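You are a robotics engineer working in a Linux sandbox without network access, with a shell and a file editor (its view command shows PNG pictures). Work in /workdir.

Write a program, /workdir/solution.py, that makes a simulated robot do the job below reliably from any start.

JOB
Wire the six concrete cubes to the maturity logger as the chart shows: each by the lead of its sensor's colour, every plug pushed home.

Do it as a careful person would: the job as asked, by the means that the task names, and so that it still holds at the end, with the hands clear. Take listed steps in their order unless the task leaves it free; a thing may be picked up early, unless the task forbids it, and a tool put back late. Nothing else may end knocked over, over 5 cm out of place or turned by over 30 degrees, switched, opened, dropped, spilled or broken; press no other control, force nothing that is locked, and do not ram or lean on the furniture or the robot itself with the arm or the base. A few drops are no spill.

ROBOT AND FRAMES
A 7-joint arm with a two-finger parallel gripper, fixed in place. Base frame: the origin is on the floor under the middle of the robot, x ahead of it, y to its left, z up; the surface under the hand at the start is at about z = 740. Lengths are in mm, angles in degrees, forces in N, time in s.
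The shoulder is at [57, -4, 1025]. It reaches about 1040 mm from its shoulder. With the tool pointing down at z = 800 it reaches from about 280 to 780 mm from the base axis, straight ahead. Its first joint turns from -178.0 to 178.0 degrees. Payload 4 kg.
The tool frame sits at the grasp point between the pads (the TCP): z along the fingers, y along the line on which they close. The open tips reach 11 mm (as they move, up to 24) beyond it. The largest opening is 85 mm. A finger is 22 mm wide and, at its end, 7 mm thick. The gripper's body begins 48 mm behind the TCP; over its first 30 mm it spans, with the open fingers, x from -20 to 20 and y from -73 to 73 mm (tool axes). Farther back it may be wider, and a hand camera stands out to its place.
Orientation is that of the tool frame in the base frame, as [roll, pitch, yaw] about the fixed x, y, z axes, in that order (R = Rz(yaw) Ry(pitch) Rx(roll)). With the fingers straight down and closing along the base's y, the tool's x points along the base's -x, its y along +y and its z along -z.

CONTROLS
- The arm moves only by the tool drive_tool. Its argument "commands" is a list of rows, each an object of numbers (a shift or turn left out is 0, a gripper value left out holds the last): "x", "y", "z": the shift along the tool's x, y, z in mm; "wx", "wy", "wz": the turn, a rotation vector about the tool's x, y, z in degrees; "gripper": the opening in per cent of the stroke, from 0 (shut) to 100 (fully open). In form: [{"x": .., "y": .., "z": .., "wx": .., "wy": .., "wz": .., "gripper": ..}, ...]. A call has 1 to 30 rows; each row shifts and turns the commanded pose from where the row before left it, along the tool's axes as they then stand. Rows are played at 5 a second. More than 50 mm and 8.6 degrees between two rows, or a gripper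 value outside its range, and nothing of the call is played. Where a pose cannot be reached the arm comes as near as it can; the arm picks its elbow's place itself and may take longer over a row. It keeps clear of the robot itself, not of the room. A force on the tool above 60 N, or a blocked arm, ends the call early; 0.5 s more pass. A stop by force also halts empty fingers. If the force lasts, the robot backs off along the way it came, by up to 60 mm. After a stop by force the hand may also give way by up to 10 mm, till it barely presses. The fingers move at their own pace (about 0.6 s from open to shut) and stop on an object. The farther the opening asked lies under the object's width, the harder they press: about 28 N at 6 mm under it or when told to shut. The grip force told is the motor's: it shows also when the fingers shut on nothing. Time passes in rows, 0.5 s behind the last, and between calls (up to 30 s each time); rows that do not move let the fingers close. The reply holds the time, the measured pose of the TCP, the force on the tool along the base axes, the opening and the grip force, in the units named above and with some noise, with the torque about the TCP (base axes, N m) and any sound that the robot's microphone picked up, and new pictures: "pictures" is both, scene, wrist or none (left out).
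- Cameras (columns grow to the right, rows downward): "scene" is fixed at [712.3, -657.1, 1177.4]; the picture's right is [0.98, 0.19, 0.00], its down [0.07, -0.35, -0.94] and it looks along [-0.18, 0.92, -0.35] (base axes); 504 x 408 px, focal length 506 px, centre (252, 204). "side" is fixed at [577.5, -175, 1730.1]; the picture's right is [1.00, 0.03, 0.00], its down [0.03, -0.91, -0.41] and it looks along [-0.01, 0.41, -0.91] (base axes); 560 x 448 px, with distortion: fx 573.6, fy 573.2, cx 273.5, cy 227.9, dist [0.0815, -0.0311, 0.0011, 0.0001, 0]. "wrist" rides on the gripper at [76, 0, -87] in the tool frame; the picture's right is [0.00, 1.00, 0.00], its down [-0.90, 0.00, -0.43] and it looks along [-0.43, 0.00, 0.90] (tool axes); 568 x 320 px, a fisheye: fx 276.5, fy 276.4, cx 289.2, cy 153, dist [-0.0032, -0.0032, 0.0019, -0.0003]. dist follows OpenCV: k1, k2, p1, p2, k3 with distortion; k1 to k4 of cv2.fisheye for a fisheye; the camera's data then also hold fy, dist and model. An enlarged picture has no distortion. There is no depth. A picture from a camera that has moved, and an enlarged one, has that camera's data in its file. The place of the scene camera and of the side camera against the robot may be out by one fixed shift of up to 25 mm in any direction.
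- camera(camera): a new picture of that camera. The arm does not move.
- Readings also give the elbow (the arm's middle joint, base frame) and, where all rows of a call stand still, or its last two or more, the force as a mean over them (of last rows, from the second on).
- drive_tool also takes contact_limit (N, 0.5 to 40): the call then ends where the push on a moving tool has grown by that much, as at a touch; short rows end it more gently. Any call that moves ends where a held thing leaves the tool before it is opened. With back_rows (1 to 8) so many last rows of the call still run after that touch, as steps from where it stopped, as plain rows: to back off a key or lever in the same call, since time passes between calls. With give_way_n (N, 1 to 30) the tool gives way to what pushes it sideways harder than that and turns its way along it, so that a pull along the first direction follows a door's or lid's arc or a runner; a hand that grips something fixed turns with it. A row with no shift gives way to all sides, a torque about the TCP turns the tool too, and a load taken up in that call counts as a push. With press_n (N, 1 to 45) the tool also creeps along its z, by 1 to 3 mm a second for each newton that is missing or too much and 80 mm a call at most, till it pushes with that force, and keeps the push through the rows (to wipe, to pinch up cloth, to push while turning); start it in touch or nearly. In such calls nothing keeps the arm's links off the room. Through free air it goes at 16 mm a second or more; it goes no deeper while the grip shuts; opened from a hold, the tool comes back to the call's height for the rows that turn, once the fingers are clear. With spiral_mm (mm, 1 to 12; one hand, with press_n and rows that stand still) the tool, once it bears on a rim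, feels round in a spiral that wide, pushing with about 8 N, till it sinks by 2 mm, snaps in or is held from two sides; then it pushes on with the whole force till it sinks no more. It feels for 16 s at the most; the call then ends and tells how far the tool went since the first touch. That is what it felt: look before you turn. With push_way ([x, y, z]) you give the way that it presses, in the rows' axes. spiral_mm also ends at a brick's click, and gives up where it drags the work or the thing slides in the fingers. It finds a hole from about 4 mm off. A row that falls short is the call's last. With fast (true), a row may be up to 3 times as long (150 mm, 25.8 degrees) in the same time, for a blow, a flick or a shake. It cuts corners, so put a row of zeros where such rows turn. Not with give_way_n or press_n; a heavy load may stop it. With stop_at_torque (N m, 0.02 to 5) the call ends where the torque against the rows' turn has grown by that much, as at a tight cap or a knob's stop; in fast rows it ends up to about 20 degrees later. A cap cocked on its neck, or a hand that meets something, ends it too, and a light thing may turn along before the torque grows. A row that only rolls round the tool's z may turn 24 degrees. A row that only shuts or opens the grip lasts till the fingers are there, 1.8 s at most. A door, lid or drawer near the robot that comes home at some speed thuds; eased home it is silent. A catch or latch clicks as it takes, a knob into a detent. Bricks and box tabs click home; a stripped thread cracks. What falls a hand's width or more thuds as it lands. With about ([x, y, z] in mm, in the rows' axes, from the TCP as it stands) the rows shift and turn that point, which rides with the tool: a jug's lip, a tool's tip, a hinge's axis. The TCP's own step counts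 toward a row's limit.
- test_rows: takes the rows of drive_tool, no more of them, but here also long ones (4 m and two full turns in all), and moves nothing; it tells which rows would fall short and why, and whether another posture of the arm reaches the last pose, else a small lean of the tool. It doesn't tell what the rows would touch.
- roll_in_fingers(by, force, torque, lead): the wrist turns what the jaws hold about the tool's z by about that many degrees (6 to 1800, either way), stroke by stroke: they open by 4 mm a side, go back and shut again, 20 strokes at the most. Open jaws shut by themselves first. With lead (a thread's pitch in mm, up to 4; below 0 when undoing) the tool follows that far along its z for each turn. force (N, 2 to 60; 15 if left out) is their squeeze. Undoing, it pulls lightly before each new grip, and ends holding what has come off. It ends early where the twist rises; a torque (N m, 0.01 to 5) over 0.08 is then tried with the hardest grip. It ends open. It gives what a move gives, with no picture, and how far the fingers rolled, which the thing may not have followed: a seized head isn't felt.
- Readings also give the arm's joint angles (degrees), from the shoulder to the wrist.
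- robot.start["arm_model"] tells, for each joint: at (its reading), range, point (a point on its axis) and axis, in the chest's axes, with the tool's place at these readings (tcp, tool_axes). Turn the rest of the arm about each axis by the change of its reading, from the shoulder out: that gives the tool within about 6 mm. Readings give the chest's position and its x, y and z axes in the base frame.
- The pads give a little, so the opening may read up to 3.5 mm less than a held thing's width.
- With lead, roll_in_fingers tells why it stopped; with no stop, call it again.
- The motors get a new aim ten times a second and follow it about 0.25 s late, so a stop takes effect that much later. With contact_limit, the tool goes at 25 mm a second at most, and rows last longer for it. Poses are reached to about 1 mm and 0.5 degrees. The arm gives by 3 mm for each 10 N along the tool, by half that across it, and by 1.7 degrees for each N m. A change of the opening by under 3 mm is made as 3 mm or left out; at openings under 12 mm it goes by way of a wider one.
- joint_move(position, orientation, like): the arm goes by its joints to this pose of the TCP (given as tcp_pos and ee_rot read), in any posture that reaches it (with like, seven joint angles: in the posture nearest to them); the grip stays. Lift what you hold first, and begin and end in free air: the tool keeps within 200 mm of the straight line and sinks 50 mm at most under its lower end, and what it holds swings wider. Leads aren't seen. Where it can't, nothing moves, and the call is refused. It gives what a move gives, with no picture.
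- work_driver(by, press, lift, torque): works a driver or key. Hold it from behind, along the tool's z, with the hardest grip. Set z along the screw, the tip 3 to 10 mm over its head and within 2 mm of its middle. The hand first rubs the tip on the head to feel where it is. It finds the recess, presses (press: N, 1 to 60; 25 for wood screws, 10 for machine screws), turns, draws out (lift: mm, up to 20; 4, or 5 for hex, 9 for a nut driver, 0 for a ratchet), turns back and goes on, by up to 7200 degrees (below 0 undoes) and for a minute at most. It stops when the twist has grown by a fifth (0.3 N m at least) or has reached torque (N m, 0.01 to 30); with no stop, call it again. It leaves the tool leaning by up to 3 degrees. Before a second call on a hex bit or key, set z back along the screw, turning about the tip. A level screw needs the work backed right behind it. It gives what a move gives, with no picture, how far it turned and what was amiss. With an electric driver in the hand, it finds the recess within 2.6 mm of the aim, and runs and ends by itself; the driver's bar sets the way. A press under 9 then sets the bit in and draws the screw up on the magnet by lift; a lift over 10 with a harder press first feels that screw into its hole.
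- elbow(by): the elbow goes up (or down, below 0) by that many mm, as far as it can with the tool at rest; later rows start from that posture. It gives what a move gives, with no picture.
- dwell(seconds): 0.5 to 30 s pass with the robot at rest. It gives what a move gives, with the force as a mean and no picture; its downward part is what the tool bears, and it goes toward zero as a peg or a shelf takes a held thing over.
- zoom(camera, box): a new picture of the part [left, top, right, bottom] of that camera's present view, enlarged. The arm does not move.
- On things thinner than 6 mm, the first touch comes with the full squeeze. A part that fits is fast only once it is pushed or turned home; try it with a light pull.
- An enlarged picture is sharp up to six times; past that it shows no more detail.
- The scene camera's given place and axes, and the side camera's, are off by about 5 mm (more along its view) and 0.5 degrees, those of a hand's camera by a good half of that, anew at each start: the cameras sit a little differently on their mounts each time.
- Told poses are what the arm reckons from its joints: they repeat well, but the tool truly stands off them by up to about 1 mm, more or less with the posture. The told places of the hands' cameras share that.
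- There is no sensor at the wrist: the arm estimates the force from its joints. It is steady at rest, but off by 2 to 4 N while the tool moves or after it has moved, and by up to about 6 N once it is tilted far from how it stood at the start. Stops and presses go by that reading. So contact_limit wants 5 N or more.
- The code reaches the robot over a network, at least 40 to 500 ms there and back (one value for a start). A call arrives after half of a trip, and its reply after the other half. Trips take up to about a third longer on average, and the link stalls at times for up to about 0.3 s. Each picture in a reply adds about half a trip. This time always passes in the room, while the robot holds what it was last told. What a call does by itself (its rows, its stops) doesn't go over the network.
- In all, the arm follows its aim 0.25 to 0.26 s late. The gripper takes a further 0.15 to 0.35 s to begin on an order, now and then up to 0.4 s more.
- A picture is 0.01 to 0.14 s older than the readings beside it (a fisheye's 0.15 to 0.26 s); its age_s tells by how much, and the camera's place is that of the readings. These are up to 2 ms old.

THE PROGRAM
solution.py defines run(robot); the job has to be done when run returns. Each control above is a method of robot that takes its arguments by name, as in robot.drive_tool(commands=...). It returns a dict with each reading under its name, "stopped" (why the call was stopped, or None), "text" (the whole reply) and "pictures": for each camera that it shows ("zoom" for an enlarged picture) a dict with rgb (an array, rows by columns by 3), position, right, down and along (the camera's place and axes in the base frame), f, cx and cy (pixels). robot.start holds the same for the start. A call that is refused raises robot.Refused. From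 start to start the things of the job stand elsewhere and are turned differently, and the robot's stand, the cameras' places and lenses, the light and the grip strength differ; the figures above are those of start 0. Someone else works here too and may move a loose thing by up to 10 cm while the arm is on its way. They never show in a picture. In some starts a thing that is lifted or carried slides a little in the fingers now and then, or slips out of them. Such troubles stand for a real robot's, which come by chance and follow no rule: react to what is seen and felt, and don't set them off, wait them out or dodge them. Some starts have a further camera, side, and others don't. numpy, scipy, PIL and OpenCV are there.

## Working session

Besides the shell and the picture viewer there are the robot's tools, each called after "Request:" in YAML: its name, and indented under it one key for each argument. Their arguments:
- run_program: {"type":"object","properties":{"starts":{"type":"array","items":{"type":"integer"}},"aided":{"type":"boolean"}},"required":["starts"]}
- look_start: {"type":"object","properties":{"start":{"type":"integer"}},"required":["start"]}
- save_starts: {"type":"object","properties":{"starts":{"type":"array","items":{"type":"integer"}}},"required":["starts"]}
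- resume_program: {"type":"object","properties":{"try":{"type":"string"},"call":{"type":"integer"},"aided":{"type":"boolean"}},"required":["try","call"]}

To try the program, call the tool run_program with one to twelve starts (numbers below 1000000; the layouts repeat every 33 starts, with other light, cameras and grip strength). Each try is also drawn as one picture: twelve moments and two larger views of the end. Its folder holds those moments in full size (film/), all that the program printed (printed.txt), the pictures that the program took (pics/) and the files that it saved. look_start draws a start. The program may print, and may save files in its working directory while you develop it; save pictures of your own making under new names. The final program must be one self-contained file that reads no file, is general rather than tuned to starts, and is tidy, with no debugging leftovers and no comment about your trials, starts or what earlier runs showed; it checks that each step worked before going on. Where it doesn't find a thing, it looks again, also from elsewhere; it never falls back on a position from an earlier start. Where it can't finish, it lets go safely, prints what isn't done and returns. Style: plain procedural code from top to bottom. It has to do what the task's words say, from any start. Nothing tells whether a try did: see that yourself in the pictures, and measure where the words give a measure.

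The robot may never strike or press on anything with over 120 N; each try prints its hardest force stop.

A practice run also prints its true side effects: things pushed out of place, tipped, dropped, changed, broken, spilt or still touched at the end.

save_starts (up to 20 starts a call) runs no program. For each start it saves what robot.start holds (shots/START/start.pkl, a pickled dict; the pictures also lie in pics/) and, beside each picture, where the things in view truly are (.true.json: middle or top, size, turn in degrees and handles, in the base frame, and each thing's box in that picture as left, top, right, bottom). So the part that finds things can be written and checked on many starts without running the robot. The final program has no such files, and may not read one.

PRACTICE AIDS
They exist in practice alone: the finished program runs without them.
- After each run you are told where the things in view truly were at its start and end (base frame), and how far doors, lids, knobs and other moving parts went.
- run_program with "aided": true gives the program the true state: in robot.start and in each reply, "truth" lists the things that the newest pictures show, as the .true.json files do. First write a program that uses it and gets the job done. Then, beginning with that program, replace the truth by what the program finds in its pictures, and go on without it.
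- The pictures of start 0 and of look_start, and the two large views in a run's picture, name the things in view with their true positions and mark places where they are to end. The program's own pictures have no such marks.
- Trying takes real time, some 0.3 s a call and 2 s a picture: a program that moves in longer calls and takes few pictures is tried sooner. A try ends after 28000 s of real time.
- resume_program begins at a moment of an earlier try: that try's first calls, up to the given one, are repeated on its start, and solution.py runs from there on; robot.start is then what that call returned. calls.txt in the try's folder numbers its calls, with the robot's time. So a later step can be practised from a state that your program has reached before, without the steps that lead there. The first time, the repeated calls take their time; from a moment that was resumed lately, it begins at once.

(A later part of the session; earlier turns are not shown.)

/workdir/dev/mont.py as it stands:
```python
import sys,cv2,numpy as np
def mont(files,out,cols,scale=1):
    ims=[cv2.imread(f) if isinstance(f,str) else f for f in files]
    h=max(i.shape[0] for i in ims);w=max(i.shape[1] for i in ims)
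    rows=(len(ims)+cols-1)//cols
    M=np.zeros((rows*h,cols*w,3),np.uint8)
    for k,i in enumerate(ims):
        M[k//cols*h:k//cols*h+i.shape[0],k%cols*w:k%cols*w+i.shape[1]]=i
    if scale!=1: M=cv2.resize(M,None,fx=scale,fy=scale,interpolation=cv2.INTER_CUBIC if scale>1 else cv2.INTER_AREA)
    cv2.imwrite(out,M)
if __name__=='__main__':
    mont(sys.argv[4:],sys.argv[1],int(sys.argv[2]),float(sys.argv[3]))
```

Request:
run_program:
  starts: [12,14,16,17,20,21,22,23,24,25,26,27]

```text
start 12: the program ran to its end; ended at 1511 s after 828 calls; force stops 0; side effects: none; picture: runs/020_start12/film.png
truly, at the start (base frame, mm): green probe lead middle [571.0, -163.0, 742.0]; green probe plug middle [539.0, -338.0, 746.0], turned 175.0 degrees; green probe plug middle [574.0, -338.0, 746.0], turned -5.0 degrees; red probe lead middle [557.0, -679.0, 743.0]; red probe plug middle [561.0, -510.0, 746.0], turned 171.0 degrees; red probe plug middle [596.0, -500.0, 746.0], turned 173.0 degrees; white probe lead middle [432.0, -58.0, 742.0]; white probe plug middle [428.0, -236.0, 746.0], turned -160.0 degrees; white probe plug middle [462.0, -224.0, 746.0], turned 20.0 degrees; blue probe lead middle [421.0, -546.0, 742.0]; blue probe plug middle [416.0, -368.0, 746.0], turned 156.0 degrees; blue probe plug middle [448.0, -382.0, 746.0], turned 156.0 degrees; yellow probe lead middle [615.0, -41.0, 743.0]; yellow probe plug middle [569.0, -211.0, 746.0], turned -2.0 degrees; yellow probe plug middle [603.0, -217.0, 746.0], turned -10.0 degrees; purple probe lead middle [513.0, -584.0, 743.0]
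truly, at the end (base frame, mm): green probe lead middle [359.0, -102.0, 852.0]; green probe plug middle [307.0, 116.0, 868.0], turned 82.0 degrees; green probe plug middle [320.0, -336.0, 804.0], turned -156.0 degrees; red probe lead middle [407.0, -145.0, 817.0]; red probe plug middle [320.0, -237.0, 804.0], turned -11.0 degrees; red probe plug middle [369.0, -14.0, 868.0], turned 171.0 degrees; white probe lead middle [399.0, -235.0, 809.0]; white probe plug middle [320.0, -369.0, 804.0], turned 164.0 degrees; white probe plug middle [327.0, -142.0, 868.0], turned -173.0 degrees; blue probe lead middle [402.0, -425.0, 810.0]; blue probe plug middle [320.0, -271.0, 804.0], turned -1.0 degrees; blue probe plug middle [344.0, -511.0, 868.0], turned 5.0 degrees; yellow probe lead middle [413.0, -536.0, 823.0]; yellow probe plug middle [317.0, -639.0, 868.0], turned 175.0 degrees; yellow probe plug middle [320.0, -403.0, 804.0], turned -153.0 degrees; purple probe lead middle [395.0, -545.0, 836.0]
plugged 12 t 1511.2

start 14: the program ran to its end; ended at 1682 s after 952 calls; force stops 0; side effects: none; picture: runs/020_start14/film.png
truly, at the start (base frame, mm): green probe lead middle [553.0, 71.0, 743.0]; green probe plug middle [535.0, -110.0, 746.0], turned -179.0 degrees; green probe plug middle [571.0, -98.0, 746.0], turned 0.0 degrees; red probe lead middle [656.0, -354.0, 742.0]; red probe plug middle [532.0, -228.0, 746.0], turned 39.0 degrees; red probe plug middle [560.0, -206.0, 746.0], turned 39.0 degrees; white probe lead middle [478.0, 54.0, 742.0]; white probe plug middle [454.0, -121.0, 746.0], turned 178.0 degrees; white probe plug middle [489.0, -122.0, 746.0], turned -2.0 degrees; blue probe lead middle [476.0, -518.0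, 742.0]; blue probe plug middle [450.0, -341.0, 746.0], turned 169.0 degrees; blue probe plug middle [484.0, -348.0, 746.0], turned 169.0 degrees; yellow probe lead middle [616.0, -12.0, 744.0]; yellow probe plug middle [629.0, -187.0, 746.0], turned -167.0 degrees; yellow probe plug middle [664.0, -183.0, 746.0], turned -168.0 degrees; purple probe lead middle [664.0, -479.0, 742.0]
truly, at the end (base frame, mm): green probe lead middle [425.0, -26.0, 864.0]; green probe plug middle [370.0, -237.0, 804.0], turned -154.0 degrees; green probe plug middle [391.0, 224.0, 868.0], turned 175.0 degrees; red probe lead middle [461.0, -45.0, 818.0]; red probe plug middle [370.0, -138.0, 804.0], turned 5.0 degrees; red probe plug middle [376.0, 90.0, 868.0], turned -61.0 degrees; white probe lead middle [437.0, -100.0, 827.0]; white probe plug middle [370.0, -269.0, 804.0], turned -175.0 degrees; white probe plug middle [353.0, -42.0, 868.0], turned 178.0 degrees; blue probe lead middle [432.0, -305.0, 806.0]; blue probe plug middle [370.0, -170.0, 804.0], turned 33.0 degrees; blue probe plug middle [352.0, -400.0, 868.0], turned 35.0 degrees; yellow probe lead middle [409.0, -323.0, 864.0]; yellow probe plug middle [354.0, -538.0, 868.0], turned 92.0 degrees; yellow probe plug middle [370.0, -303.0, 804.0], turned -158.0 degrees; purple probe lead middle [465.0, -288.0, 786.0]
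Not done: the purple lead is not home in its sensor.
plugged 11 t 1681.7

start 16: the program ran to its end; ended at 1486 s after 775 calls; force stops 0; side effects: none; picture: runs/020_start16/film.png
truly, at the start (base frame, mm): green probe lead middle [514.0, 365.0, 742.0]; green probe plug middle [673.0, 284.0, 746.0], turned 68.0 degrees; green probe plug middle [683.0, 316.0, 746.0], turned 67.0 degrees; red probe lead middle [904.0, 94.0, 743.0]; red probe plug middle [805.0, 238.0, 746.0], turned -145.0 degrees; red probe plug middle [832.0, 256.0, 746.0], turned -144.0 degrees; white probe lead middle [427.0, 430.0, 746.0]; white probe plug middle [524.0, 285.0, 746.0], turned 42.0 degrees; white probe plug middle [546.0, 303.0, 746.0], turned 44.0 degrees; blue probe lead middle [721.0, 93.0, 742.0]; blue probe plug middle [591.0, 216.0, 746.0], turned -155.0 degrees; blue probe plug middle [623.0, 230.0, 746.0], turned -156.0 degrees; yellow probe lead middle [534.0, 527.0, 742.0]; yellow probe plug middle [611.0, 368.0, 746.0], turned 32.0 degrees; yellow probe plug middle [641.0, 386.0, 746.0], turned 31.0 degrees; purple probe lead middle [897.0, 124.0, 744.0]
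truly, at the end (base frame, mm): green probe lead middle [386.0, 323.0, 849.0]; green probe plug middle [209.0, 464.0, 868.0], turned 132.0 degrees; green probe plug middle [535.0, 130.0, 804.0], turned -128.0 degrees; red probe lead middle [459.0, 229.0, 876.0]; red probe plug middle [465.0, 200.0, 804.0], turned 36.0 degrees; red probe plug middle [324.0, 389.0, 871.0], turned -56.0 degrees; white probe lead middle [502.0, 247.0, 807.0]; white probe plug middle [558.0, 107.0, 804.0], turned 28.0 degrees; white probe plug middle [386.0, 261.0, 868.0], turned -60.0 degrees; blue probe lead middle [644.0, 106.0, 811.0]; blue probe plug middle [488.0, 177.0, 804.0], turned 71.0 degrees; blue probe plug middle [662.0, 25.0, 868.0], turned 41.0 degrees; yellow probe lead middle [732.0, 75.0, 824.0]; yellow probe plug middle [757.0, -80.0, 868.0], turned -124.0 degrees; yellow probe plug middle [581.0, 83.0, 804.0], turned -107.0 degrees; purple probe lead middle [724.0, 27.0, 824.0]
plugged 12 t 1485.6

start 17: the program ran to its end; ended at 4041 s after 1704 calls; force stops 5, the hardest at 77 N; side effects: ml cube white tipped; ml cube white was pushed out of place; picture: runs/020_start17/film.png
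truly, at the start (base frame, mm): green probe lead middle [468.0, 617.0, 743.0]; green probe plug middle [517.0, 445.0, 746.0], turned -158.0 degrees; green probe plug middle [548.0, 463.0, 746.0], turned -156.0 degrees; red probe lead middle [878.0, 230.0, 742.0]; red probe plug middle [742.0, 334.0, 746.0], turned 60.0 degrees; red probe plug middle [760.0, 364.0, 746.0], turned 60.0 degrees; white probe lead middle [504.0, 436.0, 742.0]; white probe plug middle [627.0, 327.0, 746.0], turned -147.0 degrees; white probe plug middle [657.0, 346.0, 746.0], turned 33.0 degrees; blue probe lead middle [838.0, 47.0, 742.0]; blue probe plug middle [701.0, 162.0, 746.0], turned -153.0 degrees; blue probe plug middle [732.0, 178.0, 746.0], turned 28.0 degrees; yellow probe lead middle [515.0, 644.0, 743.0]; yellow probe plug middle [595.0, 488.0, 746.0], turned 29.0 degrees; yellow probe plug middle [627.0, 506.0, 746.0], turned 34.0 degrees; purple probe lead middle [808.0, 163.0, 742.0]
truly, at the end (base frame, mm): green probe lead middle [528.0, 404.0, 775.0]; green probe plug middle [534.0, 573.0, 746.0], turned 145.0 degrees; green probe plug middle [535.0, 201.0, 804.0], turned -158.0 degrees; red probe lead middle [465.0, 383.0, 815.0]; red probe plug middle [465.0, 271.0, 804.0], turned 66.0 degrees; red probe plug middle [288.0, 427.0, 868.0], turned 0.0 degrees; white probe lead middle [559.0, 355.0, 806.0]; white probe plug middle [558.0, 177.0, 804.0], turned -155.0 degrees; white probe plug middle [560.0, 364.0, 778.0], turned 69.0 degrees; blue probe lead middle [647.0, 215.0, 810.0]; blue probe plug middle [488.0, 247.0, 804.0], turned 36.0 degrees; blue probe plug middle [653.0, 89.0, 868.0], turned 50.0 degrees; yellow probe lead middle [666.0, 311.0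, 771.0]; yellow probe plug middle [559.0, 320.0, 747.0], turned -116.0 degrees; yellow probe plug middle [582.0, 154.0, 804.0], turned -131.0 degrees; purple probe lead middle [524.0, 287.0, 784.0]
Not done: the purple lead is not home in its sensor.
Not done: the green lead is not home in its sensor.
Not done: the yellow lead is not home in its sensor.
plugged 9 t 4040.6

start 20: the program ran to its end; ended at 2003 s after 959 calls; force stops 0; side effects: none; picture: runs/020_start20/film.png
truly, at the start (base frame, mm): green probe lead middle [470.0, 389.0, 742.0]; green probe plug middle [581.0, 252.0, 746.0], turned -135.0 degrees; green probe plug middle [606.0, 277.0, 746.0], turned 45.0 degrees; red probe lead middle [837.0, -20.0, 745.0]; red probe plug middle [789.0, 149.0, 746.0], turned 16.0 degrees; red probe plug middle [825.0, 155.0, 746.0], turned -178.0 degrees; white probe lead middle [448.0, 294.0, 742.0]; white probe plug middle [564.0, 159.0, 746.0], turned -113.0 degrees; white probe plug middle [578.0, 192.0, 746.0], turned 67.0 degrees; blue probe lead middle [805.0, -79.0, 743.0]; blue probe plug middle [670.0, 52.0, 746.0], turned -135.0 degrees; blue probe plug middle [710.0, 52.0, 746.0], turned 39.0 degrees; yellow probe lead middle [619.0, 378.0, 742.0]; yellow probe plug middle [708.0, 224.0, 746.0], turned 36.0 degrees; yellow probe plug middle [736.0, 245.0, 746.0], turned 36.0 degrees; purple probe lead middle [894.0, -22.0, 743.0]
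truly, at the end (base frame, mm): green probe lead middle [362.0, 269.0, 863.0]; green probe plug middle [535.0, 60.0, 804.0], turned -111.0 degrees; green probe plug middle [202.0, 367.0, 870.0], turned -41.0 degrees; red probe lead middle [420.0, 319.0, 813.0]; red probe plug middle [376.0, 315.0, 868.0], turned 165.0 degrees; red probe plug middle [465.0, 129.0, 804.0], turned -96.0 degrees; white probe lead middle [530.0, 172.0, 805.0]; white probe plug middle [558.0, 36.0, 804.0], turned -105.0 degrees; white probe plug middle [429.0, 230.0, 868.0], turned -180.0 degrees; blue probe lead middle [645.0, 47.0, 819.0]; blue probe plug middle [488.0, 106.0, 804.0], turned 66.0 degrees; blue probe plug middle [637.0, -79.0, 871.0], turned 43.0 degrees; yellow probe lead middle [707.0, 13.0, 817.0]; yellow probe plug middle [770.0, -134.0, 868.0], turned 179.0 degrees; yellow probe plug middle [582.0, 12.0, 804.0], turned -116.0 degrees; purple probe lead middle [673.0, -121.0, 852.0]
plugged 12 t 2002.5

start 21: the program ran to its end; ended at 2148 s after 979 calls; force stops 0; side effects: none; picture: runs/020_start21/film.png
truly, at the start (base frame, mm): green probe lead middle [572.0, 365.0, 742.0]; green probe plug middle [657.0, 210.0, 746.0], turned -144.0 degrees; green probe plug middle [686.0, 231.0, 746.0], turned 36.0 degrees; red probe lead middle [924.0, 100.0, 742.0]; red probe plug middle [787.0, 212.0, 746.0], turned 45.0 degrees; red probe plug middle [812.0, 237.0, 746.0], turned 45.0 degrees; white probe lead middle [459.0, 460.0, 742.0]; white probe plug middle [498.0, 288.0, 746.0], turned -162.0 degrees; white probe plug middle [532.0, 299.0, 746.0], turned -161.0 degrees; blue probe lead middle [823.0, -15.0, 742.0]; blue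 probe plug middle [686.0, 99.0, 746.0], turned -154.0 degrees; blue probe plug middle [717.0, 114.0, 746.0], turned -154.0 degrees; yellow probe lead middle [589.0, 437.0, 742.0]; yellow probe plug middle [689.0, 291.0, 746.0], turned 40.0 degrees; yellow probe plug middle [716.0, 314.0, 746.0], turned 40.0 degrees; purple probe lead middle [942.0, 17.0, 742.0]
truly, at the end (base frame, mm): green probe lead middle [441.0, 311.0, 824.0]; green probe plug middle [570.0, 95.0, 804.0], turned -171.0 degrees; green probe plug middle [283.0, 445.0, 868.0], turned -94.0 degrees; red probe lead middle [455.0, 323.0, 805.0]; red probe plug middle [352.0, 340.0, 868.0], turned 37.0 degrees; red probe plug middle [500.0, 165.0, 804.0], turned 14.0 degrees; white probe lead middle [489.0, 250.0, 829.0]; white probe plug middle [594.0, 71.0, 804.0], turned -132.0 degrees; white probe plug middle [429.0, 249.0, 868.0], turned -148.0 degrees; blue probe lead middle [653.0, 64.0, 810.0]; blue probe plug middle [706.0, -24.0, 868.0], turned 130.0 degrees; blue probe plug middle [524.0, 141.0, 804.0], turned 31.0 degrees; yellow probe lead middle [767.0, 1.0, 815.0]; yellow probe plug middle [767.0, -133.0, 868.0], turned 179.0 degrees; yellow probe plug middle [617.0, 48.0, 804.0], turned -119.0 degrees; purple probe lead middle [551.0, 226.0, 801.0]
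Not done: the purple lead is not home in its sensor.
plugged 11 t 2147.6

start 22: the program ran to its end; ended at 1539 s after 843 calls; force stops 0; side effects: none; picture: runs/020_start22/film.png
truly, at the start (base frame, mm): green probe lead middle [530.0, -110.0, 742.0]; green probe plug middle [509.0, -286.0, 746.0], turned -156.0 degrees; green probe plug middle [542.0, -272.0, 746.0], turned 24.0 degrees; red probe lead middle [671.0, -436.0, 742.0]; red probe plug middle [620.0, -272.0, 746.0], turned 22.0 degrees; red probe plug middle [651.0, -260.0, 746.0], turned 22.0 degrees; white probe lead middle [477.0, -38.0, 742.0]; white probe plug middle [459.0, -215.0, 746.0], turned -166.0 degrees; white probe plug middle [494.0, -207.0, 746.0], turned 14.0 degrees; blue probe lead middle [470.0, -555.0, 742.0]; blue probe plug middle [467.0, -378.0, 746.0], turned 175.0 degrees; blue probe plug middle [502.0, -381.0, 746.0], turned 175.0 degrees; yellow probe lead middle [727.0, 59.0, 742.0]; yellow probe plug middle [611.0, -74.0, 746.0], turned -35.0 degrees; yellow probe plug middle [639.0, -94.0, 746.0], turned -35.0 degrees; purple probe lead middle [610.0, -573.0, 742.0]
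truly, at the end (base frame, mm): green probe lead middle [423.0, -59.0, 841.0]; green probe plug middle [370.0, -286.0, 804.0], turned 173.0 degrees; green probe plug middle [390.0, 179.0, 868.0], turned 135.0 degrees; red probe lead middle [454.0, -69.0, 814.0]; red probe plug middle [363.0, 54.0, 868.0], turned 62.0 degrees; red probe plug middle [370.0, -188.0, 804.0], turned 43.0 degrees; white probe lead middle [433.0, -134.0, 832.0]; white probe plug middle [370.0, -319.0, 804.0], turned 165.0 degrees; white probe plug middle [361.0, -82.0, 868.0], turned 114.0 degrees; blue probe lead middle [442.0, -394.0, 811.0]; blue probe plug middle [370.0, -221.0, 804.0], turned 38.0 degrees; blue probe plug middle [394.0, -461.0, 868.0], turned -3.0 degrees; yellow probe lead middle [451.0, -493.0, 813.0]; yellow probe plug middle [368.0, -588.0, 868.0], turned 50.0 degrees; yellow probe plug middle [370.0, -353.0, 804.0], turned -166.0 degrees; purple probe lead middle [424.0, -496.0, 824.0]
Not done: the purple lead is not home in its sensor.
plugged 11 t 1539.1

start 23: the program ran to its end; ended at 1946 s after 957 calls; force stops 0; side effects: none; picture: runs/020_start23/film.png
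truly, at the start (base frame, mm): green probe lead middle [540.0, 454.0, 744.0]; green probe plug middle [604.0, 294.0, 746.0], turned -154.0 degrees; green probe plug middle [637.0, 310.0, 746.0], turned 26.0 degrees; red probe lead middle [808.0, 26.0, 744.0]; red probe plug middle [741.0, 179.0, 746.0], turned -165.0 degrees; red probe plug middle [769.0, 206.0, 746.0], turned -157.0 degrees; white probe lead middle [430.0, 341.0, 742.0]; white probe plug middle [545.0, 207.0, 746.0], turned -134.0 degrees; white probe plug middle [569.0, 232.0, 746.0], turned 46.0 degrees; blue probe lead middle [745.0, -44.0, 743.0]; blue probe plug middle [599.0, 59.0, 746.0], turned 48.0 degrees; blue probe plug middle [625.0, 82.0, 746.0], turned 48.0 degrees; yellow probe lead middle [360.0, 496.0, 742.0]; yellow probe plug middle [521.0, 425.0, 746.0], turned 72.0 degrees; yellow probe plug middle [532.0, 458.0, 746.0], turned 72.0 degrees; purple probe lead middle [797.0, 31.0, 744.0]
truly, at the end (base frame, mm): green probe lead middle [321.0, 325.0, 856.0]; green probe plug middle [142.0, 464.0, 868.0], turned 86.0 degrees; green probe plug middle [464.0, 130.0, 804.0], turned -115.0 degrees; red probe lead middle [402.0, 248.0, 858.0]; red probe plug middle [394.0, 200.0, 804.0], turned -88.0 degrees; red probe plug middle [213.0, 347.0, 868.0], turned 89.0 degrees; white probe lead middle [409.0, 276.0, 808.0]; white probe plug middle [487.0, 107.0, 804.0], turned -138.0 degrees; white probe plug middle [331.0, 273.0, 868.0], turned -157.0 degrees; blue probe lead middle [495.0, 126.0, 837.0]; blue probe plug middle [593.0, 10.0, 851.0], turned 171.0 degrees; blue probe plug middle [417.0, 177.0, 804.0], turned 49.0 degrees; yellow probe lead middle [661.0, 42.0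, 825.0]; yellow probe plug middle [685.0, -83.0, 871.0], turned 150.0 degrees; yellow probe plug middle [511.0, 83.0, 804.0], turned -127.0 degrees; purple probe lead middle [593.0, 25.0, 851.0]
Not done: the blue lead is not home in its sensor.
plugged 11 t 1946.0

start 24: the program ran to its end; ended at 1648 s after 801 calls; force stops 0; side effects: none; picture: runs/020_start24/film.png
truly, at the start (base frame, mm): green probe lead middle [462.0, -74.0, 785.0]; green probe plug middle [518.0, -223.0, 746.0], turned -153.0 degrees; green probe plug middle [550.0, -206.0, 746.0], turned 27.0 degrees; red probe lead middle [698.0, -551.0, 742.0]; red probe plug middle [625.0, -390.0, 746.0], turned 19.0 degrees; red probe plug middle [658.0, -379.0, 746.0], turned 19.0 degrees; white probe lead middle [474.0, 64.0, 747.0]; white probe plug middle [469.0, -111.0, 746.0], turned 12.0 degrees; white probe plug middle [503.0, -104.0, 746.0], turned 12.0 degrees; blue probe lead middle [488.0, -492.0, 742.0]; blue probe plug middle [472.0, -316.0, 746.0], turned 179.0 degrees; blue probe plug middle [507.0, -317.0, 746.0], turned 179.0 degrees; yellow probe lead middle [530.0, 77.0, 742.0]; yellow probe plug middle [601.0, -85.0, 746.0], turned 29.0 degrees; yellow probe plug middle [631.0, -68.0, 746.0], turned 29.0 degrees; purple probe lead middle [714.0, -406.0, 742.0]
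truly, at the end (base frame, mm): green probe lead middle [426.0, 7.0, 820.0]; green probe plug middle [370.0, -237.0, 804.0], turned 161.0 degrees; green probe plug middle [390.0, 225.0, 868.0], turned 131.0 degrees; red probe lead middle [454.0, 5.0, 835.0]; red probe plug middle [354.0, 100.0, 868.0], turned -18.0 degrees; red probe plug middle [370.0, -138.0, 804.0], turned -148.0 degrees; white probe lead middle [449.0, -87.0, 821.0]; white probe plug middle [370.0, -269.0, 804.0], turned -154.0 degrees; white probe plug middle [396.0, -24.0, 868.0], turned 168.0 degrees; blue probe lead middle [433.0, -363.0, 830.0]; blue probe plug middle [370.0, -170.0, 804.0], turned 47.0 degrees; blue probe plug middle [389.0, -414.0, 868.0], turned -2.0 degrees; yellow probe lead middle [464.0, -436.0, 812.0]; yellow probe plug middle [393.0, -534.0, 868.0], turned 54.0 degrees; yellow probe plug middle [370.0, -303.0, 804.0], turned -167.0 degrees; purple probe lead middle [440.0, -126.0, 805.0]
Not done: the purple lead is not home in its sensor.
plugged 11 t 1647.3

start 25: the program ran to its end; ended at 3010 s after 1380 calls; force stops 0; side effects: none; picture: runs/020_start25/film.png
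truly, at the start (base frame, mm): green probe lead middle [501.0, 420.0, 743.0]; green probe plug middle [622.0, 291.0, 746.0], turned -131.0 degrees; green probe plug middle [645.0, 320.0, 746.0], turned 49.0 degrees; red probe lead middle [889.0, 173.0, 742.0]; red probe plug middle [740.0, 269.0, 746.0], turned 51.0 degrees; red probe plug middle [762.0, 297.0, 746.0], turned 51.0 degrees; white probe lead middle [497.0, 510.0, 743.0]; white probe plug middle [543.0, 339.0, 746.0], turned -154.0 degrees; white probe plug middle [576.0, 352.0, 746.0], turned -34.0 degrees; blue probe lead middle [786.0, 36.0, 742.0]; blue probe plug middle [649.0, 152.0, 746.0], turned -148.0 degrees; blue probe plug middle [679.0, 170.0, 746.0], turned 36.0 degrees; yellow probe lead middle [416.0, 567.0, 743.0]; yellow probe plug middle [559.0, 462.0, 746.0], turned 53.0 degrees; yellow probe plug middle [574.0, 492.0, 746.0], turned -125.0 degrees; purple probe lead middle [760.0, 144.0, 742.0]
truly, at the end (base frame, mm): green probe lead middle [375.0, 375.0, 824.0]; green probe plug middle [499.0, 165.0, 804.0], turned -158.0 degrees; green probe plug middle [190.0, 507.0, 868.0], turned 176.0 degrees; red probe lead middle [367.0, 380.0, 831.0]; red probe plug middle [274.0, 408.0, 868.0], turned 172.0 degrees; red probe plug middle [429.0, 235.0, 804.0], turned 42.0 degrees; white probe lead middle [538.0, 189.0, 859.0]; white probe plug middle [379.0, 321.0, 868.0], turned 162.0 degrees; white probe plug middle [523.0, 142.0, 804.0], turned -91.0 degrees; blue probe lead middle [600.0, 186.0, 799.0]; blue probe plug middle [453.0, 212.0, 804.0], turned 6.0 degrees; blue probe plug middle [629.0, 60.0, 868.0], turned 44.0 degrees; yellow probe lead middle [645.0, 101.0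, 860.0]; yellow probe plug middle [707.0, -59.0, 868.0], turned 153.0 degrees; yellow probe plug middle [546.0, 119.0, 804.0], turned -147.0 degrees; purple probe lead middle [575.0, 220.0, 786.0]
Not done: the purple lead is not home in its sensor.
plugged 11 t 3009.6

start 26: the program ran to its end; ended at 2218 s after 1118 calls; force stops 0; side effects: none; picture: runs/020_start26/film.png
truly, at the start (base frame, mm): green probe lead middle [590.0, -48.0, 743.0]; green probe plug middle [538.0, -215.0, 746.0], turned -6.0 degrees; green probe plug middle [571.0, -225.0, 746.0], turned -12.0 degrees; red probe lead middle [647.0, -501.0, 743.0]; red probe plug middle [628.0, -327.0, 746.0], turned -177.0 degrees; red probe plug middle [665.0, -323.0, 746.0], turned 179.0 degrees; white probe lead middle [484.0, 104.0, 742.0]; white probe plug middle [478.0, -74.0, 746.0], turned -164.0 degrees; white probe plug middle [513.0, -64.0, 746.0], turned 16.0 degrees; blue probe lead middle [478.0, -526.0, 742.0]; blue probe plug middle [461.0, -350.0, 746.0], turned 180.0 degrees; blue probe plug middle [496.0, -350.0, 746.0], turned 180.0 degrees; yellow probe lead middle [594.0, 91.0, 743.0]; yellow probe plug middle [616.0, -82.0, 746.0], turned 13.0 degrees; yellow probe plug middle [659.0, -77.0, 746.0], turned 16.0 degrees; purple probe lead middle [599.0, -528.0, 743.0]
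truly, at the end (base frame, mm): green probe lead middle [388.0, -30.0, 870.0]; green probe plug middle [370.0, -236.0, 807.0], turned -59.0 degrees; green probe plug middle [378.0, 228.0, 868.0], turned 174.0 degrees; red probe lead middle [420.0, -59.0, 830.0]; red probe plug middle [382.0, 94.0, 868.0], turned -16.0 degrees; red probe plug middle [370.0, -138.0, 804.0], turned 5.0 degrees; white probe lead middle [446.0, -221.0, 810.0]; white probe plug middle [333.0, -270.0, 798.0], turned -130.0 degrees; white probe plug middle [370.0, -270.0, 805.0], turned -17.0 degrees; blue probe lead middle [458.0, -324.0, 811.0]; blue probe plug middle [370.0, -171.0, 804.0], turned 45.0 degrees; blue probe plug middle [380.0, -399.0, 868.0], turned -6.0 degrees; yellow probe lead middle [376.0, -292.0, 879.0]; yellow probe plug middle [370.0, -302.0, 804.0], turned -160.0 degrees; yellow probe plug middle [367.0, -531.0, 868.0], turned 93.0 degrees; purple probe lead middle [446.0, -429.0, 849.0]
Not done: the white lead is not home in its sensor.
plugged 11 t 2217.8

start 27: the program ran to its end; ended at 1528 s after 831 calls; force stops 0; side effects: none; picture: runs/020_start27/film.png
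truly, at the start (base frame, mm): green probe lead middle [531.0, -158.0, 742.0]; green probe plug middle [479.0, -323.0, 746.0], turned -156.0 degrees; green probe plug middle [512.0, -309.0, 746.0], turned 24.0 degrees; red probe lead middle [624.0, -583.0, 742.0]; red probe plug middle [606.0, -407.0, 746.0], turned 0.0 degrees; red probe plug middle [641.0, -407.0, 746.0], turned 0.0 degrees; white probe lead middle [456.0, -49.0, 742.0]; white probe plug middle [466.0, -225.0, 746.0], turned -171.0 degrees; white probe plug middle [500.0, -220.0, 746.0], turned 9.0 degrees; blue probe lead middle [501.0, -578.0, 742.0]; blue probe plug middle [466.0, -404.0, 746.0], turned -175.0 degrees; blue probe plug middle [501.0, -401.0, 746.0], turned -175.0 degrees; yellow probe lead middle [636.0, -85.0, 742.0]; yellow probe plug middle [592.0, -244.0, 746.0], turned -31.0 degrees; yellow probe plug middle [622.0, -262.0, 746.0], turned -31.0 degrees; purple probe lead middle [560.0, -593.0, 742.0]
truly, at the end (base frame, mm): green probe lead middle [420.0, -118.0, 823.0]; green probe plug middle [370.0, -337.0, 804.0], turned -180.0 degrees; green probe plug middle [386.0, 117.0, 868.0], turned 154.0 degrees; red probe lead middle [434.0, -197.0, 833.0]; red probe plug middle [382.0, -5.0, 868.0], turned -80.0 degrees; red probe plug middle [370.0, -238.0, 804.0], turned -15.0 degrees; white probe lead middle [417.0, -179.0, 825.0]; white probe plug middle [370.0, -370.0, 804.0], turned 171.0 degrees; white probe plug middle [393.0, -147.0, 868.0], turned -89.0 degrees; blue probe lead middle [423.0, -438.0, 814.0]; blue probe plug middle [370.0, -271.0, 804.0], turned -21.0 degrees; blue probe plug middle [357.0, -481.0, 868.0], turned -3.0 degrees; yellow probe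 lead middle [443.0, -471.0, 815.0]; yellow probe plug middle [370.0, -661.0, 868.0], turned 46.0 degrees; yellow probe plug middle [370.0, -403.0, 804.0], turned -157.0 degrees; purple probe lead middle [428.0, -539.0, 830.0]
plugged 12 t 1528.2
```

```bash
cd /workdir; mkdir -p old/v20; cp dev/p[1-9]_*.py old/v20/; cp solution.py old/v20.py; cat dev/sm.py; python3 dev/sm.py 20 12 14 16 17 20 21 | cut -c1-330
```

```text
import sys,glob,re
# sm.py RUN [starts]: one line for each connect
for run in sorted(glob.glob('/workdir/runs/%s_start*'%sys.argv[1].zfill(3))):
    s=run.split('start')[1]
    if len(sys.argv)>2 and s not in sys.argv[2:]: continue
    out='START '+s
    for ln,l in enumerate(open(run+'/log.txt'),1):
        l=l.replace(', ',',').replace('.0,',',').replace('.0]',']');w=l.split()
        k=w[2]
        if k=='==': out+='\n L%d %s %s%s:'%(ln,w[1],w[3][0],w[4][0].upper())
        elif k in('red','green','blue','white','yellow','purple'): out+=' c'
        elif k=='near': out+=(' n0' if w[3]=='[]' else '')
        elif k=='take': out+=' %s'%('T' if w[3]=='True' else 'f')+('' if 9<float(w[7])<13.5 else '(w%s)'%w[7][:-1])+('(t%s)'%w[5][:-1] if float(w[5])>2.2 else '')
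        elif k=='laid': out+='l' if w[3]=='True' else 'L!'
        elif k=='hole': out+=' H'+('' if float(w[5])>0.8 else '(m%s)'%w[5])
        elif k=='poke': out+='p' if float(w[6])<5.8 else 'P'
        elif k=='boot': out+=' b' if 2<float(w[3])<9 else ' B%s'%w[3][:-1]
        elif k=='bear': out+='.' if 'stopped' not in l else '!'
        elif k=='push': out+='*' if w[5]!='0' else '0'
        elif k in('way','spot','logger','cubes','chart'): pass
        else: out+=' <'+' '.join(w[2:])[:70]+'>'
    print(out)
START 12 <order ['blue','white','purple','yellow','green','red'] ['r/p','y/g','p>
 L18 #13 bL: c fl T <grip ((2.0),0,(0.76))> HpP b....*
 L38 #20 bS: c fl T <grip ((0.8),0,(0.82))> HP b....*
 L58 #26 wL: c fl T <grip ((0.2),0,(0.84))> HP b...*
 L77 #32 wS: c T <grip ((0.2),0,(0.96))> HP b...*
 L92 #38 pL: c fl T <grip ((-1.6),-2,(0.74))> HP b...*
 L111 #44 pS: c T <grip ((-1.4),-2,(0.76))> HP b.....*
 L128 #50 yL: c fl T <grip ((-1.6),0,(0.83))> HP b....*
 L148 #56 yS: c f(t4.0)l T <grip ((-0.4),0,(0.83))> HppP b....*
 L170 #63 gL: c f(w0.0)(t7.9) c f(w0.0)(t5.3) c T <grip ((-0.8),-1,(0.78))> HP b...*
 L195 #73 gS: c T <grip ((-0.6),-2,(0.72))> HP b...*
 L210 #79 rL: c fl T <grip ((1.4),-2,(0.77))> HP b..*
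 L228 #85 rS: c T <grip ((-1.6),-2,(0.75))> H(m0.70)l <cube again 0.78 [-1,-1,0]> T <grip ((-0.6),-2,(0.81))> H(m0.69)P b....* <moved {'r': 3,'w': 1,'g': 2}> <moved {'w': 0}> <moved {'y': 1,'b': 1,'p': 2}>
START 14 <order ['blue','white','red','green','purple','yellow'] ['y/g','g/y']>
 L18 #13 bL: c fl T <grip ((0.6),-1,(0.87))> HP b...*
 L36 #19 bS: c fl T(w5.9) c T <grip ((-1.0),-1,(0.91))> HP b...*
 L60 #27 wL: c T <grip ((0.8),0,(1.14))> HP b...*
 L75 #33 wS: c T <grip ((-1.2),-1,(1.11))> HP b....*
 L91 #39 rL: c fl T <grip ((-2.0),-1,(0.88))> HP b....*
 L111 #45 rS: c fl T <grip ((1.6),-1,(0.85))> HP b....*
 L131 #51 gL: c T <grip ((-0.6),-2,(0.78))> HP b...*
 L146 #57 gS: c T <grip ((-1.2),-3,(0.91))> Hppppppp Hpppppppppppppppppl <cube again 0.94 [1,0,0]> fl T <grip ((-3.6),-1,(0.88))> HpP b.....*
 L204 #71 pL: c fl T <grip ((-0.6),-2,(0.87))> HppppppP B0.00 B0.00 c fl T <grip ((1.6),-2,(0.91))> HP b....*
 L247 #85 pS:
 L257 #94 yL: c T <grip ((-1.2),-3,(0.99))> HP b...*
 L272 #100 yS: c T <grip ((-0.8),-2,(0.92))> HP b....* <moved {'r': 2,'g': 2,'w': 2}> <moved {'b': 2,'w': 43}> <DOUBT yellow sensor> <moved {'y': 2,'b': 1,'p': 2}>
 L296 #110 pS: <moved {'r': 2,'g': 2,'w': 2}> <moved {'b': 2,'w': 44}> <moved {'y': 2,'b': 1,'p': 2}>
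START 16 <order ['white','blue','purple','green','yellow','red'] ['r/p','p/r','w>
 L18 #13 wL: c T(t3.3)l T <grip ((-1.6),-1,(0.99))> HpP b....*
 L38 #20 wS: c T <grip ((-1.0),-2,(1.06))> HP b....*
 L54 #26 bL: c fl T <grip ((-0.2),-1,(0.88))> HP b....*
 L74 #32 bS: c T <grip ((-1.8),-1,(0.84))> HP b...*
 L89 #38 pL: c fl T <grip ((-2.2),-3,(0.85))> HpP b....*
 L110 #45 pS: c fl T <grip ((1.0),-2,(0.85))> HpP b......*
 L133 #52 gL: c T <grip ((-1.0),-1,(0.84))> HP b....*
 L149 #58 gS: c T <grip ((-0.4),-2,(0.93))> HP b...*
 L164 #64 yL: c T <grip ((0.8),0,(0.94))> HpP b....*
 L181 #71 yS: c T <grip ((-0.6),-1,(0.9))> HP b....*
 L197 #77 rL: c T <grip ((-0.0),-2,(0.77))> HP b.....*
 L214 #83 rS: c fl T(w0.0) c T <grip ((-4.0),-3,(0.91))> H(m0.79)P b.....* <moved {'r': 48,'w': 2,'g': 2}> <moved {}> <moved {'y': 2,'p': 3,'b': 2}>
START 17 <order ['blue','purple','white','green','red','yellow'] ['y/g','g/y']>
 L18 #13 bL: c fl T <grip ((-1.8),-1,(0.94))> HP b....*
 L37 #19 bS: c f(t3.3)l T <grip ((1.8),-1,(0.93))> HP b....*
 L57 #25 pL: c fl T <grip ((-2.0),-1,(0.8))> HP b....*
 L77 #31 pS: c f(t2.9) <FORCE [-22,-21,3] [13,228,835]> <FORCE [-12,-10,4] [2,248,800]> <STOPPED the arm was blocked; the commanded pose is now the measured on>L! c f(w0.0)(t9.7) c f(w0.0)(t10.7) c f(w0.0)(t12.1) c f(w0.0)(t5.9) c f(w0.0)(t5.1) c f(w0.0)(t7.7) c f(w0.0)(t8.1) c f(w0.0)(t12.2) c f(t6.3)l T(w0.0)(t12.3)
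 L138 #51 wL: c T <grip ((-1.0),1,(1.14))> HP b....*
 L154 #57 wS: c f(t3.7)l T <grip ((-0.6),0,(0.96))> HP b.....*
 L175 #63 gL: c fL! c fl T <grip ((-0.8),-4,(0.95))> HP b....*
 L203 #71 gS: c f <MISS [3.5,9.8,21.2,-0.7,-2.4,-2] [3.4,12.8,30.6]>L! c f <FORCE [-6,-11,-4] [-93,326,1032]> <STOPPED the arm was blocked; the commanded pose is now the measured on>L! c fl T <grip ((-5.2),-1,(0.64))> <FORCE [8,-12,-3] [-390,130,928]> <STOPPED the arm was blocked; the commanded pose is now the measured on> <CARR
 L266 #85 rL: c fl T(w0.0)(t41.5) c <MISS [0.6,0.6,12.9,0.1,-0.9,1.2] [1,2.9,22.3]> c f(w0.0)(t19.3) c fl T(w0.0)(t31.7) c T <grip ((-1.0),-1,(0.77))> HP b...*
 L308 #98 rS: c f(w0.0)(t21.4) c f(w0.0)(t18.7) c fl T(w0.0)(t29.2) c <FORCE [2,11,12] [-227,139,830]> <MISS [-0.1,6.6,20.7,0,-0.5,0.6] [2.7,21.6,38.6]> c fl T(w0.0)(t13.5) c fl T(w6.4) c T <grip ((-0.8),-1,(0.84))> HP b....*
 L366 #115 yL: c fl T <grip ((0.4),0,(0.94))> HP b.....*
 L387 #121 yS: c <MISS [0.1,0.1,10.2,-360.1,-0.3,-1.1] [-4.9,-2.7,21]> c <MISS [2,-0.5,4.8,-360,0,-0.1] [5.1,-3.1,7.5]> <MISS [4.5,-2.7,5.7,0.1,-0.2,0.2] [8.8,-2.9,10.2]> f(w0.0)(t54.3) c <MISS [4.3,-1.3,8.8,-360,-0.3,-0.6] [10.6,-6.3,17.2]> c <FORCE [10,-6,9] [-84,135,830]> <MISS [5.3,-0.3,14.1,-359.7,-0.8,-0.3] [14.2,-7.8,25.2
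 L460 #152 pS: c
 L471 #161 gS: c fl T(w0.0)(t34.5) c <MISS [3.3,1,13.1,0.1,-0.8,0.5] [4.2,1.2,21.1]> c f(w0.0)(t14.7) c f(w0.0)(t15.2) c fl T(w0.0)(t12.0) c T <grip ((-1.0),-3,(0.95))> HP <cube again 0.95 [0,-1,0]> c n0 c f(w0.0) c fl
 L546 #196 yS: c <DOWN stopped in row 5: the force on the tool passed its limit at 60 N > c <MISS [-2.5,3,9.4,-359.5,-0.7,-0.8] [-1.4,-0.4,20.9]> c n0 c n0 c <MISS [2.2,1.3,8.6,-360.4,-0.1,-0.3] [-0.6,-0.4,11.3]> f(w0.0)(t55.4) c n0 <moved {'r': 1,'w': 59,'g': 1}> <moved {'w': None,'b': 2}> <moved {'y': 1,'p': 2,'b': 2}>
START 20 <order ['white','purple','red','blue','green','yellow'] ['r/b','r/p','p>
 L18 #13 wL: c fl T <grip ((4.0),-1,(1.06))> HP b....*
 L37 #19 wS: c fl T <grip ((2.0),-2,(1.04))> HP b...*
 L56 #25 pL: c f(t2.7)l T <grip ((9.4),-1,(0.48))> Hppppppp Hpppppppppppppppppl T(w0.0) c fl T <grip ((7.4),10,(0.88))>l T <grip ((4.4),13,(0.84))> HpP b...*
 L123 #40 pS: c T <grip ((-0.0),-2,(0.83))> HpP b......*
 L142 #47 rL: c T <grip ((-0.6),-1,(0.93))> HP b....*
 L158 #53 rS: c T <grip ((1.2),-1,(0.93))> HP b...*
 L173 #59 bL: c fl T <grip ((1.6),0,(0.88))> HP b....*
 L193 #65 bS: c fl T(w2.9) c fl T <grip ((3.0),-3,(1.01))> HP b.....*
 L225 #74 gL: c f(w0.0)(t8.5) c f(t5.3)l T <grip ((3.2),-4,(0.72))> HP b....*
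 L250 #82 gS: c fl T <grip ((-7.0),-4,(0.94))>l T <grip ((-0.4),-3,(0.93))> HP b.............0 b........*
 L294 #90 yL: c T <grip ((-0.8),-1,(1.0))> HP b....*
 L310 #96 yS: c T <grip ((-0.4),-2,(0.93))> HP b....* <moved {'r': 49,'w': 3,'g': 6}> <moved {}> <moved {'y': 1,'b': 1,'p': 2}>
START 21 <order ['blue','white','green','purple','yellow','red'] []>
 L18 #13 bL: c fl T(w0.0)(t11.3) c fl T <grip ((0.4),-2,(0.81))> HP b....*
 L46 #21 bS: c fl T <grip ((-8.8),3,(0.93))>l T <grip ((-9.8),-4,(0.9))>l T <grip ((-11.4),-5,(0.91))>l T <grip ((8.4),0,(0.55))> HP B12.50 B12.50 B12.50 B12.50 c fl T <grip ((-5.8),-4,(0.92))> HP b....*
 L102 #39 wL: c T <grip ((-1.0),-1,(1.02))> HP b....*
 L118 #45 wS: c T <grip ((-1.4),-1,(1.08))> HP b...*
 L133 #51 gL: c T <grip ((-1.0),-2,(0.8))> HP b...*
 L148 #57 gS: c T <grip ((-1.0),-3,(0.79))> HP b....*
 L164 #63 pL: c fl T <grip ((9.2),-1,(0.59))> Hppppppp HppP B1.70 B0.00 c T <grip ((-0.8),-2,(0.84))> H(m0.52)P b....*
 L207 #79 pS: c n0 c
 L227 #95 yL: c T <grip ((-1.4),-1,(0.87))> HP b....*
 L243 #101 yS: c T <grip ((2.0),-1,(0.85))> HP b....*
 L261 #108 rL: c fl T <grip ((8.2),-1,(0.59))> HppP b.....*
 L284 #115 rS: c T <grip ((-1.2),-2,(0.83))> HP b...* <moved {'r': 2,'w': 1,'g': 7}> <moved {}> <moved {'y': 1,'b': 1,'p': 3}>
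 L305 #124 pS: c <moved {'r': 2,'w': 1,'g': 7}> <moved {}> <moved {'y': 1,'b': 1,'p': 3}>
```

```bash
cd /workdir; sed -i "s/        elif k=='laid'/        elif k=='grip': out+='(%s)'%' '.join(w[3:]).replace('(','').replace(')','')\n        elif k=='laid'/" dev/sm.py; python3 dev/sm.py 20 22 23 24 25 26 27 | cut -c1-300; for s in 12 14 16 17 20 21 22 23 24 25 26 27; do stat -c "$s %y" runs/020_start$s/film.png | cut -c1-22; done
```

```text
START 22 <order ['white','blue','green','purple','yellow','red'] ['w/g']>
 L18 #13 wL: c fl T(-1.0,0,0.9) HP b...*
 L38 #20 wS: c fl T(0.8,1,0.95) HP b...*
 L57 #26 bL: c fl T(-0.6,-2,0.79) HP b...*
 L76 #32 bS: c fl T(2.6,-2,0.77) HP b....*
 L96 #38 gL: c T(-1.8,-1,0.83) HP b...*
 L111 #44 gS: c fl T(-1.2,-1,0.82) HP b....*
 L131 #50 pL: c f(t3.8)l T(-2.2,-2,0.76) HP b...*
 L150 #56 pS: c fl T(7.8,2,0.44) HpppppP B0.00 B0.00
 L182 #73 yL: c T(-0.8,0,0.97) HP b...*
 L197 #79 yS: c T(-1.8,-1,0.87) HP b.....*
 L214 #85 rL: c fl T(-0.6,-1,0.81) HP b....*
 L234 #91 rS: c T(-0.8,-3,0.73) HP b...* <moved {'r': 1,'w': 2,'g': 2}> <moved {}> <moved {'y': 2,'b': 1,'p': 3}>
 L255 #100 pS: <moved {'r': 0,'w': 2,'g': 2}> <moved {}> <moved {'y': 2,'b': 1,'p': 3}>
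START 23 <order ['blue','white','purple','green','red','yellow'] ['r/b','r/p','g>
 L18 #13 bL: c f(w0.0) c f(w0.0) c c fl T(-1.8,-1,0.8) HP b...*
 L49 #24 bS: c c c c
 L63 #33 wL: c T(0.6,0,0.95) HP b.....*
 L80 #39 wS: c T(-1.0,-2,1.03) HP b...*
 L95 #45 pL: c f(t3.6)l T(-2.2,-2,0.76) HP b...*
 L114 #51 pS: c fl T(t3.0)l T(6.4,2,0.78) HppP b....*
 L140 #58 gL: c T(-0.8,-2,0.88) HP b....*
 L156 #64 gS: c T(-1.0,-2,0.84) HP b...*
 L171 #70 rL: c T(0.2,-1,0.84) HP b....*
 L187 #76 rS: c T(-1.2,-3,0.92) HP b....*
 L203 #82 yL: c T(-1.0,-1,0.84) HP b....*
 L219 #88 yS: c T(-0.8,0,0.81) HP b......* <moved {'r': 0,'w': 0,'g': 7}> <moved {'w': 1}> <moved {'y': 4,'b': 1,'p': 3}>
 L243 #97 bS: c n0 c f(t4.4)l n0 c fl T(w0.0) c T(-6.6,-18,0.69) HppP B0.00 B0.00 c n0 <moved {'r': 0,'w': 1,'g': 6}> <moved {'w': 0}> <moved {'y': 4,'b': 1,'p': 3}>
START 24 <order ['white','blue','green','purple','yellow','red'] ['w/y','w/g']>
 L18 #13 wL: c fl T(1.0,-1,1.02) HP b....*
 L37 #19 wS: c fl T(0.8,-4,1.05) HP b....*
 L57 #25 bL: c fl T(-0.0,-2,0.91) HP b....*
 L77 #31 bS: c fl T(-0.4,-1,0.95) HP b....*
 L97 #37 gL: c T(0.6,-2,0.85) HP b...*
 L112 #43 gS: c T(-0.8,-1,0.91) HP b....*
 L128 #49 pL: c fl T(11.8,0,0.48) HP B11.60 b...!.0 B0.00 B0.00 c T(-1.0,0,0.84) H(m0.03)P b..*
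 L168 #64 pS: c c
 L180 #73 yL: c T(-1.6,-1,1.0) HP b....*
 L196 #79 yS: c T(-0.8,-2,0.93) HP b....*
 L212 #85 rL: c fl T(1.0,-1,0.9) HP b....*
 L232 #91 rS: c T(-1.6,-2,0.98) HP b...* <moved {'r': 0,'g': 1,'w': 1}> <moved {}> <moved {'y': 2,'b': 0,'p': 2}>
 L253 #100 pS: c c <moved {'r': 1,'g': 1,'w': 1}> <moved {}> <moved {'y': 2,'b': 1,'p': 2}>
START 25 <order ['yellow','white','blue','purple','green','red'] ['y/w','g/w','w>
 L18 #13 yL: c T(-1.4,1,0.85) HP b....*
 L33 #19 yS: c fl T(10.2,0,0.55) HP B0.00 B0.00 c c
 L62 #35 wL: c fl T(0.6,0,0.99) HP b....*
 L82 #41 wS: c f(t3.3)l T(t2.8)l T(t3.2)l T(t3.0)l T(t2.9)l T(t3.1)l T(t3.1)l T(t3.2)l T(t3.1)l T(t2.9)l T(t2.8)l T(t3.0)l
 L135 #43 bL: c fl T(-4.6,-8,0.91) HP b....*
 L155 #49 bS: c f(w0.0)(t12.3) c f(w0.0)(t12.2) c f(w0.0)(t9.4) c f(w0.0)(t12.4) c f(w0.0)(t9.7) c f(w0.0)(t10.4) c f(t2.9)l T(3.2,-5,1.02) HP b....*
 L207 #68 pL: c f(w0.0)(t10.3) c f(w3.1)(t5.7) c T(-0.8,-3,0.93) HP b....*
 L233 #78 pS: c n0
 L252 #93 gL: c T(-1.6,0,0.71) HP b....*
 L268 #99 gS: c f(t5.7)l T(9.0,-4,0.7)l T(7.0,-4,0.88) HP b....*
 L293 #106 rL: c fl T(2.8,-8,0.92) HP b....*
 L313 #112 rS: c T(0.2,-3,0.9) HP b....* <DOUBT red sensor> <moved {'r': 1,'g': 8,'w': 2}> <moved {'w': 1}> <moved {'y': 2,'p': 2,'b': 1}>
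 L337 #122 yS: c f(t3.7)l T(-16.0,-20,0.99)l T(w0.0) c T(1.6,-18,0.82) Hppppppp HppP B0.00 B0.00 c fl T(6.0,-2,0.84) HppP b....*
 L398 #144 wS: c fl T(w0.0) c T(-3.4,-12,0.91) HP b....*
 L423 #152 pS: c n0 c n0 c n0 c n0 c n0 <DOUBT red sensor> <REFUSED [179.3,303,1046.5,39.4,40.8,-1.2] [59.2,-15.7,-32.6,132,37.2,4> <moved {'r': 1,'g': 7,'w': None}> <moved {'w': 5}> <moved {'y': 1,'p': 1,'b': 3}>
START 26 <order ['blue','white','green','red','purple','yellow'] ['r/p','y/g','g>
 L18 #13 bL: c fl T(3.2,-2,0.84) HppP b....*
 L39 #20 bS: c fl T(0.4,-2,0.91) HP b....*
 L59 #26 wL: c fl T(t2.5)l T(t3.9)l T(t4.0)l T(t4.3)l T(-15.0,-16,0.57) Hppppppp HpppppppP b....0 B1.60 B1.60 c T(-1.4,-1,1.08) H(m0.52)P b....*
 L129 #43 wS: c c n0 c n0 c n0
 L168 #72 gL: c T(-0.0,-2,0.64) H(m0.33)P b.......*
 L189 #79 gS: <FORCE [-15,-7,-23] [-19,134,1020]> <MISS [-12.6,-3.9,-5.4,-0.1,-2.2,-1.3] [-17.2,-9.6,-28.3]> c <FORCE [-13,-1,-8] [16,176,946]> T(-1.0,-2,0.85) HP b....*
 L208 #85 rL: c fl T(-2.6,0,0.89) HP b...*
 L227 #91 rS: c T(-0.8,-4,0.77) HpP b....*
 L244 #98 pL: c T(-0.8,-1,0.83) HP b...*
 L259 #104 pS: c f(t2.3)l T(w2.3) c T(-1.0,-1,0.84) HP b.....*
 L285 #112 yL: c T(-1.0,-5,0.93) HP b....*
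 L301 #118 yS: c fl T(w0.0) c fl T(w0.0) c T(-1.2,-2,1.0) HppppP b..........* <moved {'w': 1,'r': 1,'g': 7}> <moved {'b': 2}> <moved {'y': 0,'b': 1,'p': 3}>
 L351 #132 wS: c n0 c n0 <moved {'w': 1,'r': 2,'g': 7}> <moved {'b': 2}> <moved {'y': 0,'b': 1,'p': 3}>
START 27 <order ['blue','green','white','purple','yellow','red'] ['g/w']>
 L18 #13 bL: c fl T(-0.8,-2,0.93) HP b...*
 L36 #19 bS: c fl T(7.6,0,0.61) Hppppppp HP b....*
 L65 #27 gL: c fl T(2.0,-1,0.9) HP b...*
 L84 #33 gS: c T(-0.8,-2,0.88) HP b...*
 L99 #39 wL: c fl T(1.6,-6,1.0) HpP b....*
 L120 #46 wS: c T(-1.4,-2,1.05) HP b....*
 L136 #52 pL: c fl T(1.2,-2,0.87) HP b....*
 L156 #58 pS: c T(-1.4,-2,0.9) HP b....*
 L172 #64 yL: c fl T(5.8,-2,1.0) HP b.....*
 L193 #70 yS: c T(-0.6,-1,0.94) HpP b.....*
 L211 #77 rL: c fl T(-2.6,-2,0.88) HP b...*
 L230 #83 rS: c fl T(-0.4,-2,0.91) <FORCE [-6,-15,-4] [-183,137,929]> <STOPPED the arm was blocked; the commanded pose is now the measured on> <CARRY FAILED 11.70> <FORCE [-14,-35,-31] [-134,75,1020]> <MISS [1.3,1.2,7.2,0.2,0.7,0.2] [-0.9,3.4,10]>l <cube again 0.98 [0,1,0]> fl T(0.6,-8,0.91) HpP b..
12 1970-01-01 00:00:00
14 1970-01-01 00:00:00
16 1970-01-01 00:00:00
17 1970-01-01 00:00:00
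20 1970-01-01 00:00:00
21 1970-01-01 00:00:00
22 1970-01-01 00:00:00
23 1970-01-01 00:00:00
24 1970-01-01 00:00:00
25 1970-01-01 00:00:00
26 1970-01-01 00:00:00
27 1970-01-01 00:00:00
```

```bash
cd /workdir; cat dev/ends.py; ls runs/020_start14/film; python3 - <<'EOF'
import cv2
i=cv2.imread('/workdir/runs/020_start14/film.png');print(i.shape)
EOF
```

```text
import sys,glob,cv2,numpy as np
from mont import mont
ims=[]
for run in sorted(glob.glob('/workdir/runs/%s_start*'%sys.argv[1].zfill(3))):
    if len(sys.argv)>3 and run.split('start')[1] not in sys.argv[3:]: continue
    fs=sorted(glob.glob(run+'/pics/*zoom.png'),key=lambda f:int(f.split('/')[-1].split('_')[0]))
    for f in fs[-3:]:
        i=cv2.imread(f)[:430];cv2.putText(i,run.split('start')[1],(5,35),0,1.2,(255,0,255),3);ims.append(i)
mont(ims,'/workdir/dev/b.png',3 if len(ims)<=12 else 6,float(sys.argv[2]))
00_0s.png
01_58s.png
02_96s.png
03_187s.png
04_263s.png
05_420s.png
06_578s.png
07_838s.png
08_984s.png
09_1212s.png
10_1417s.png
11_1682s.png
(1000, 1280, 3)
```

```bash
cd /workdir; python3 dev/ends.py 20 0.55 14 21 22 23 24 25 26 17
```

```text
(no output)
```

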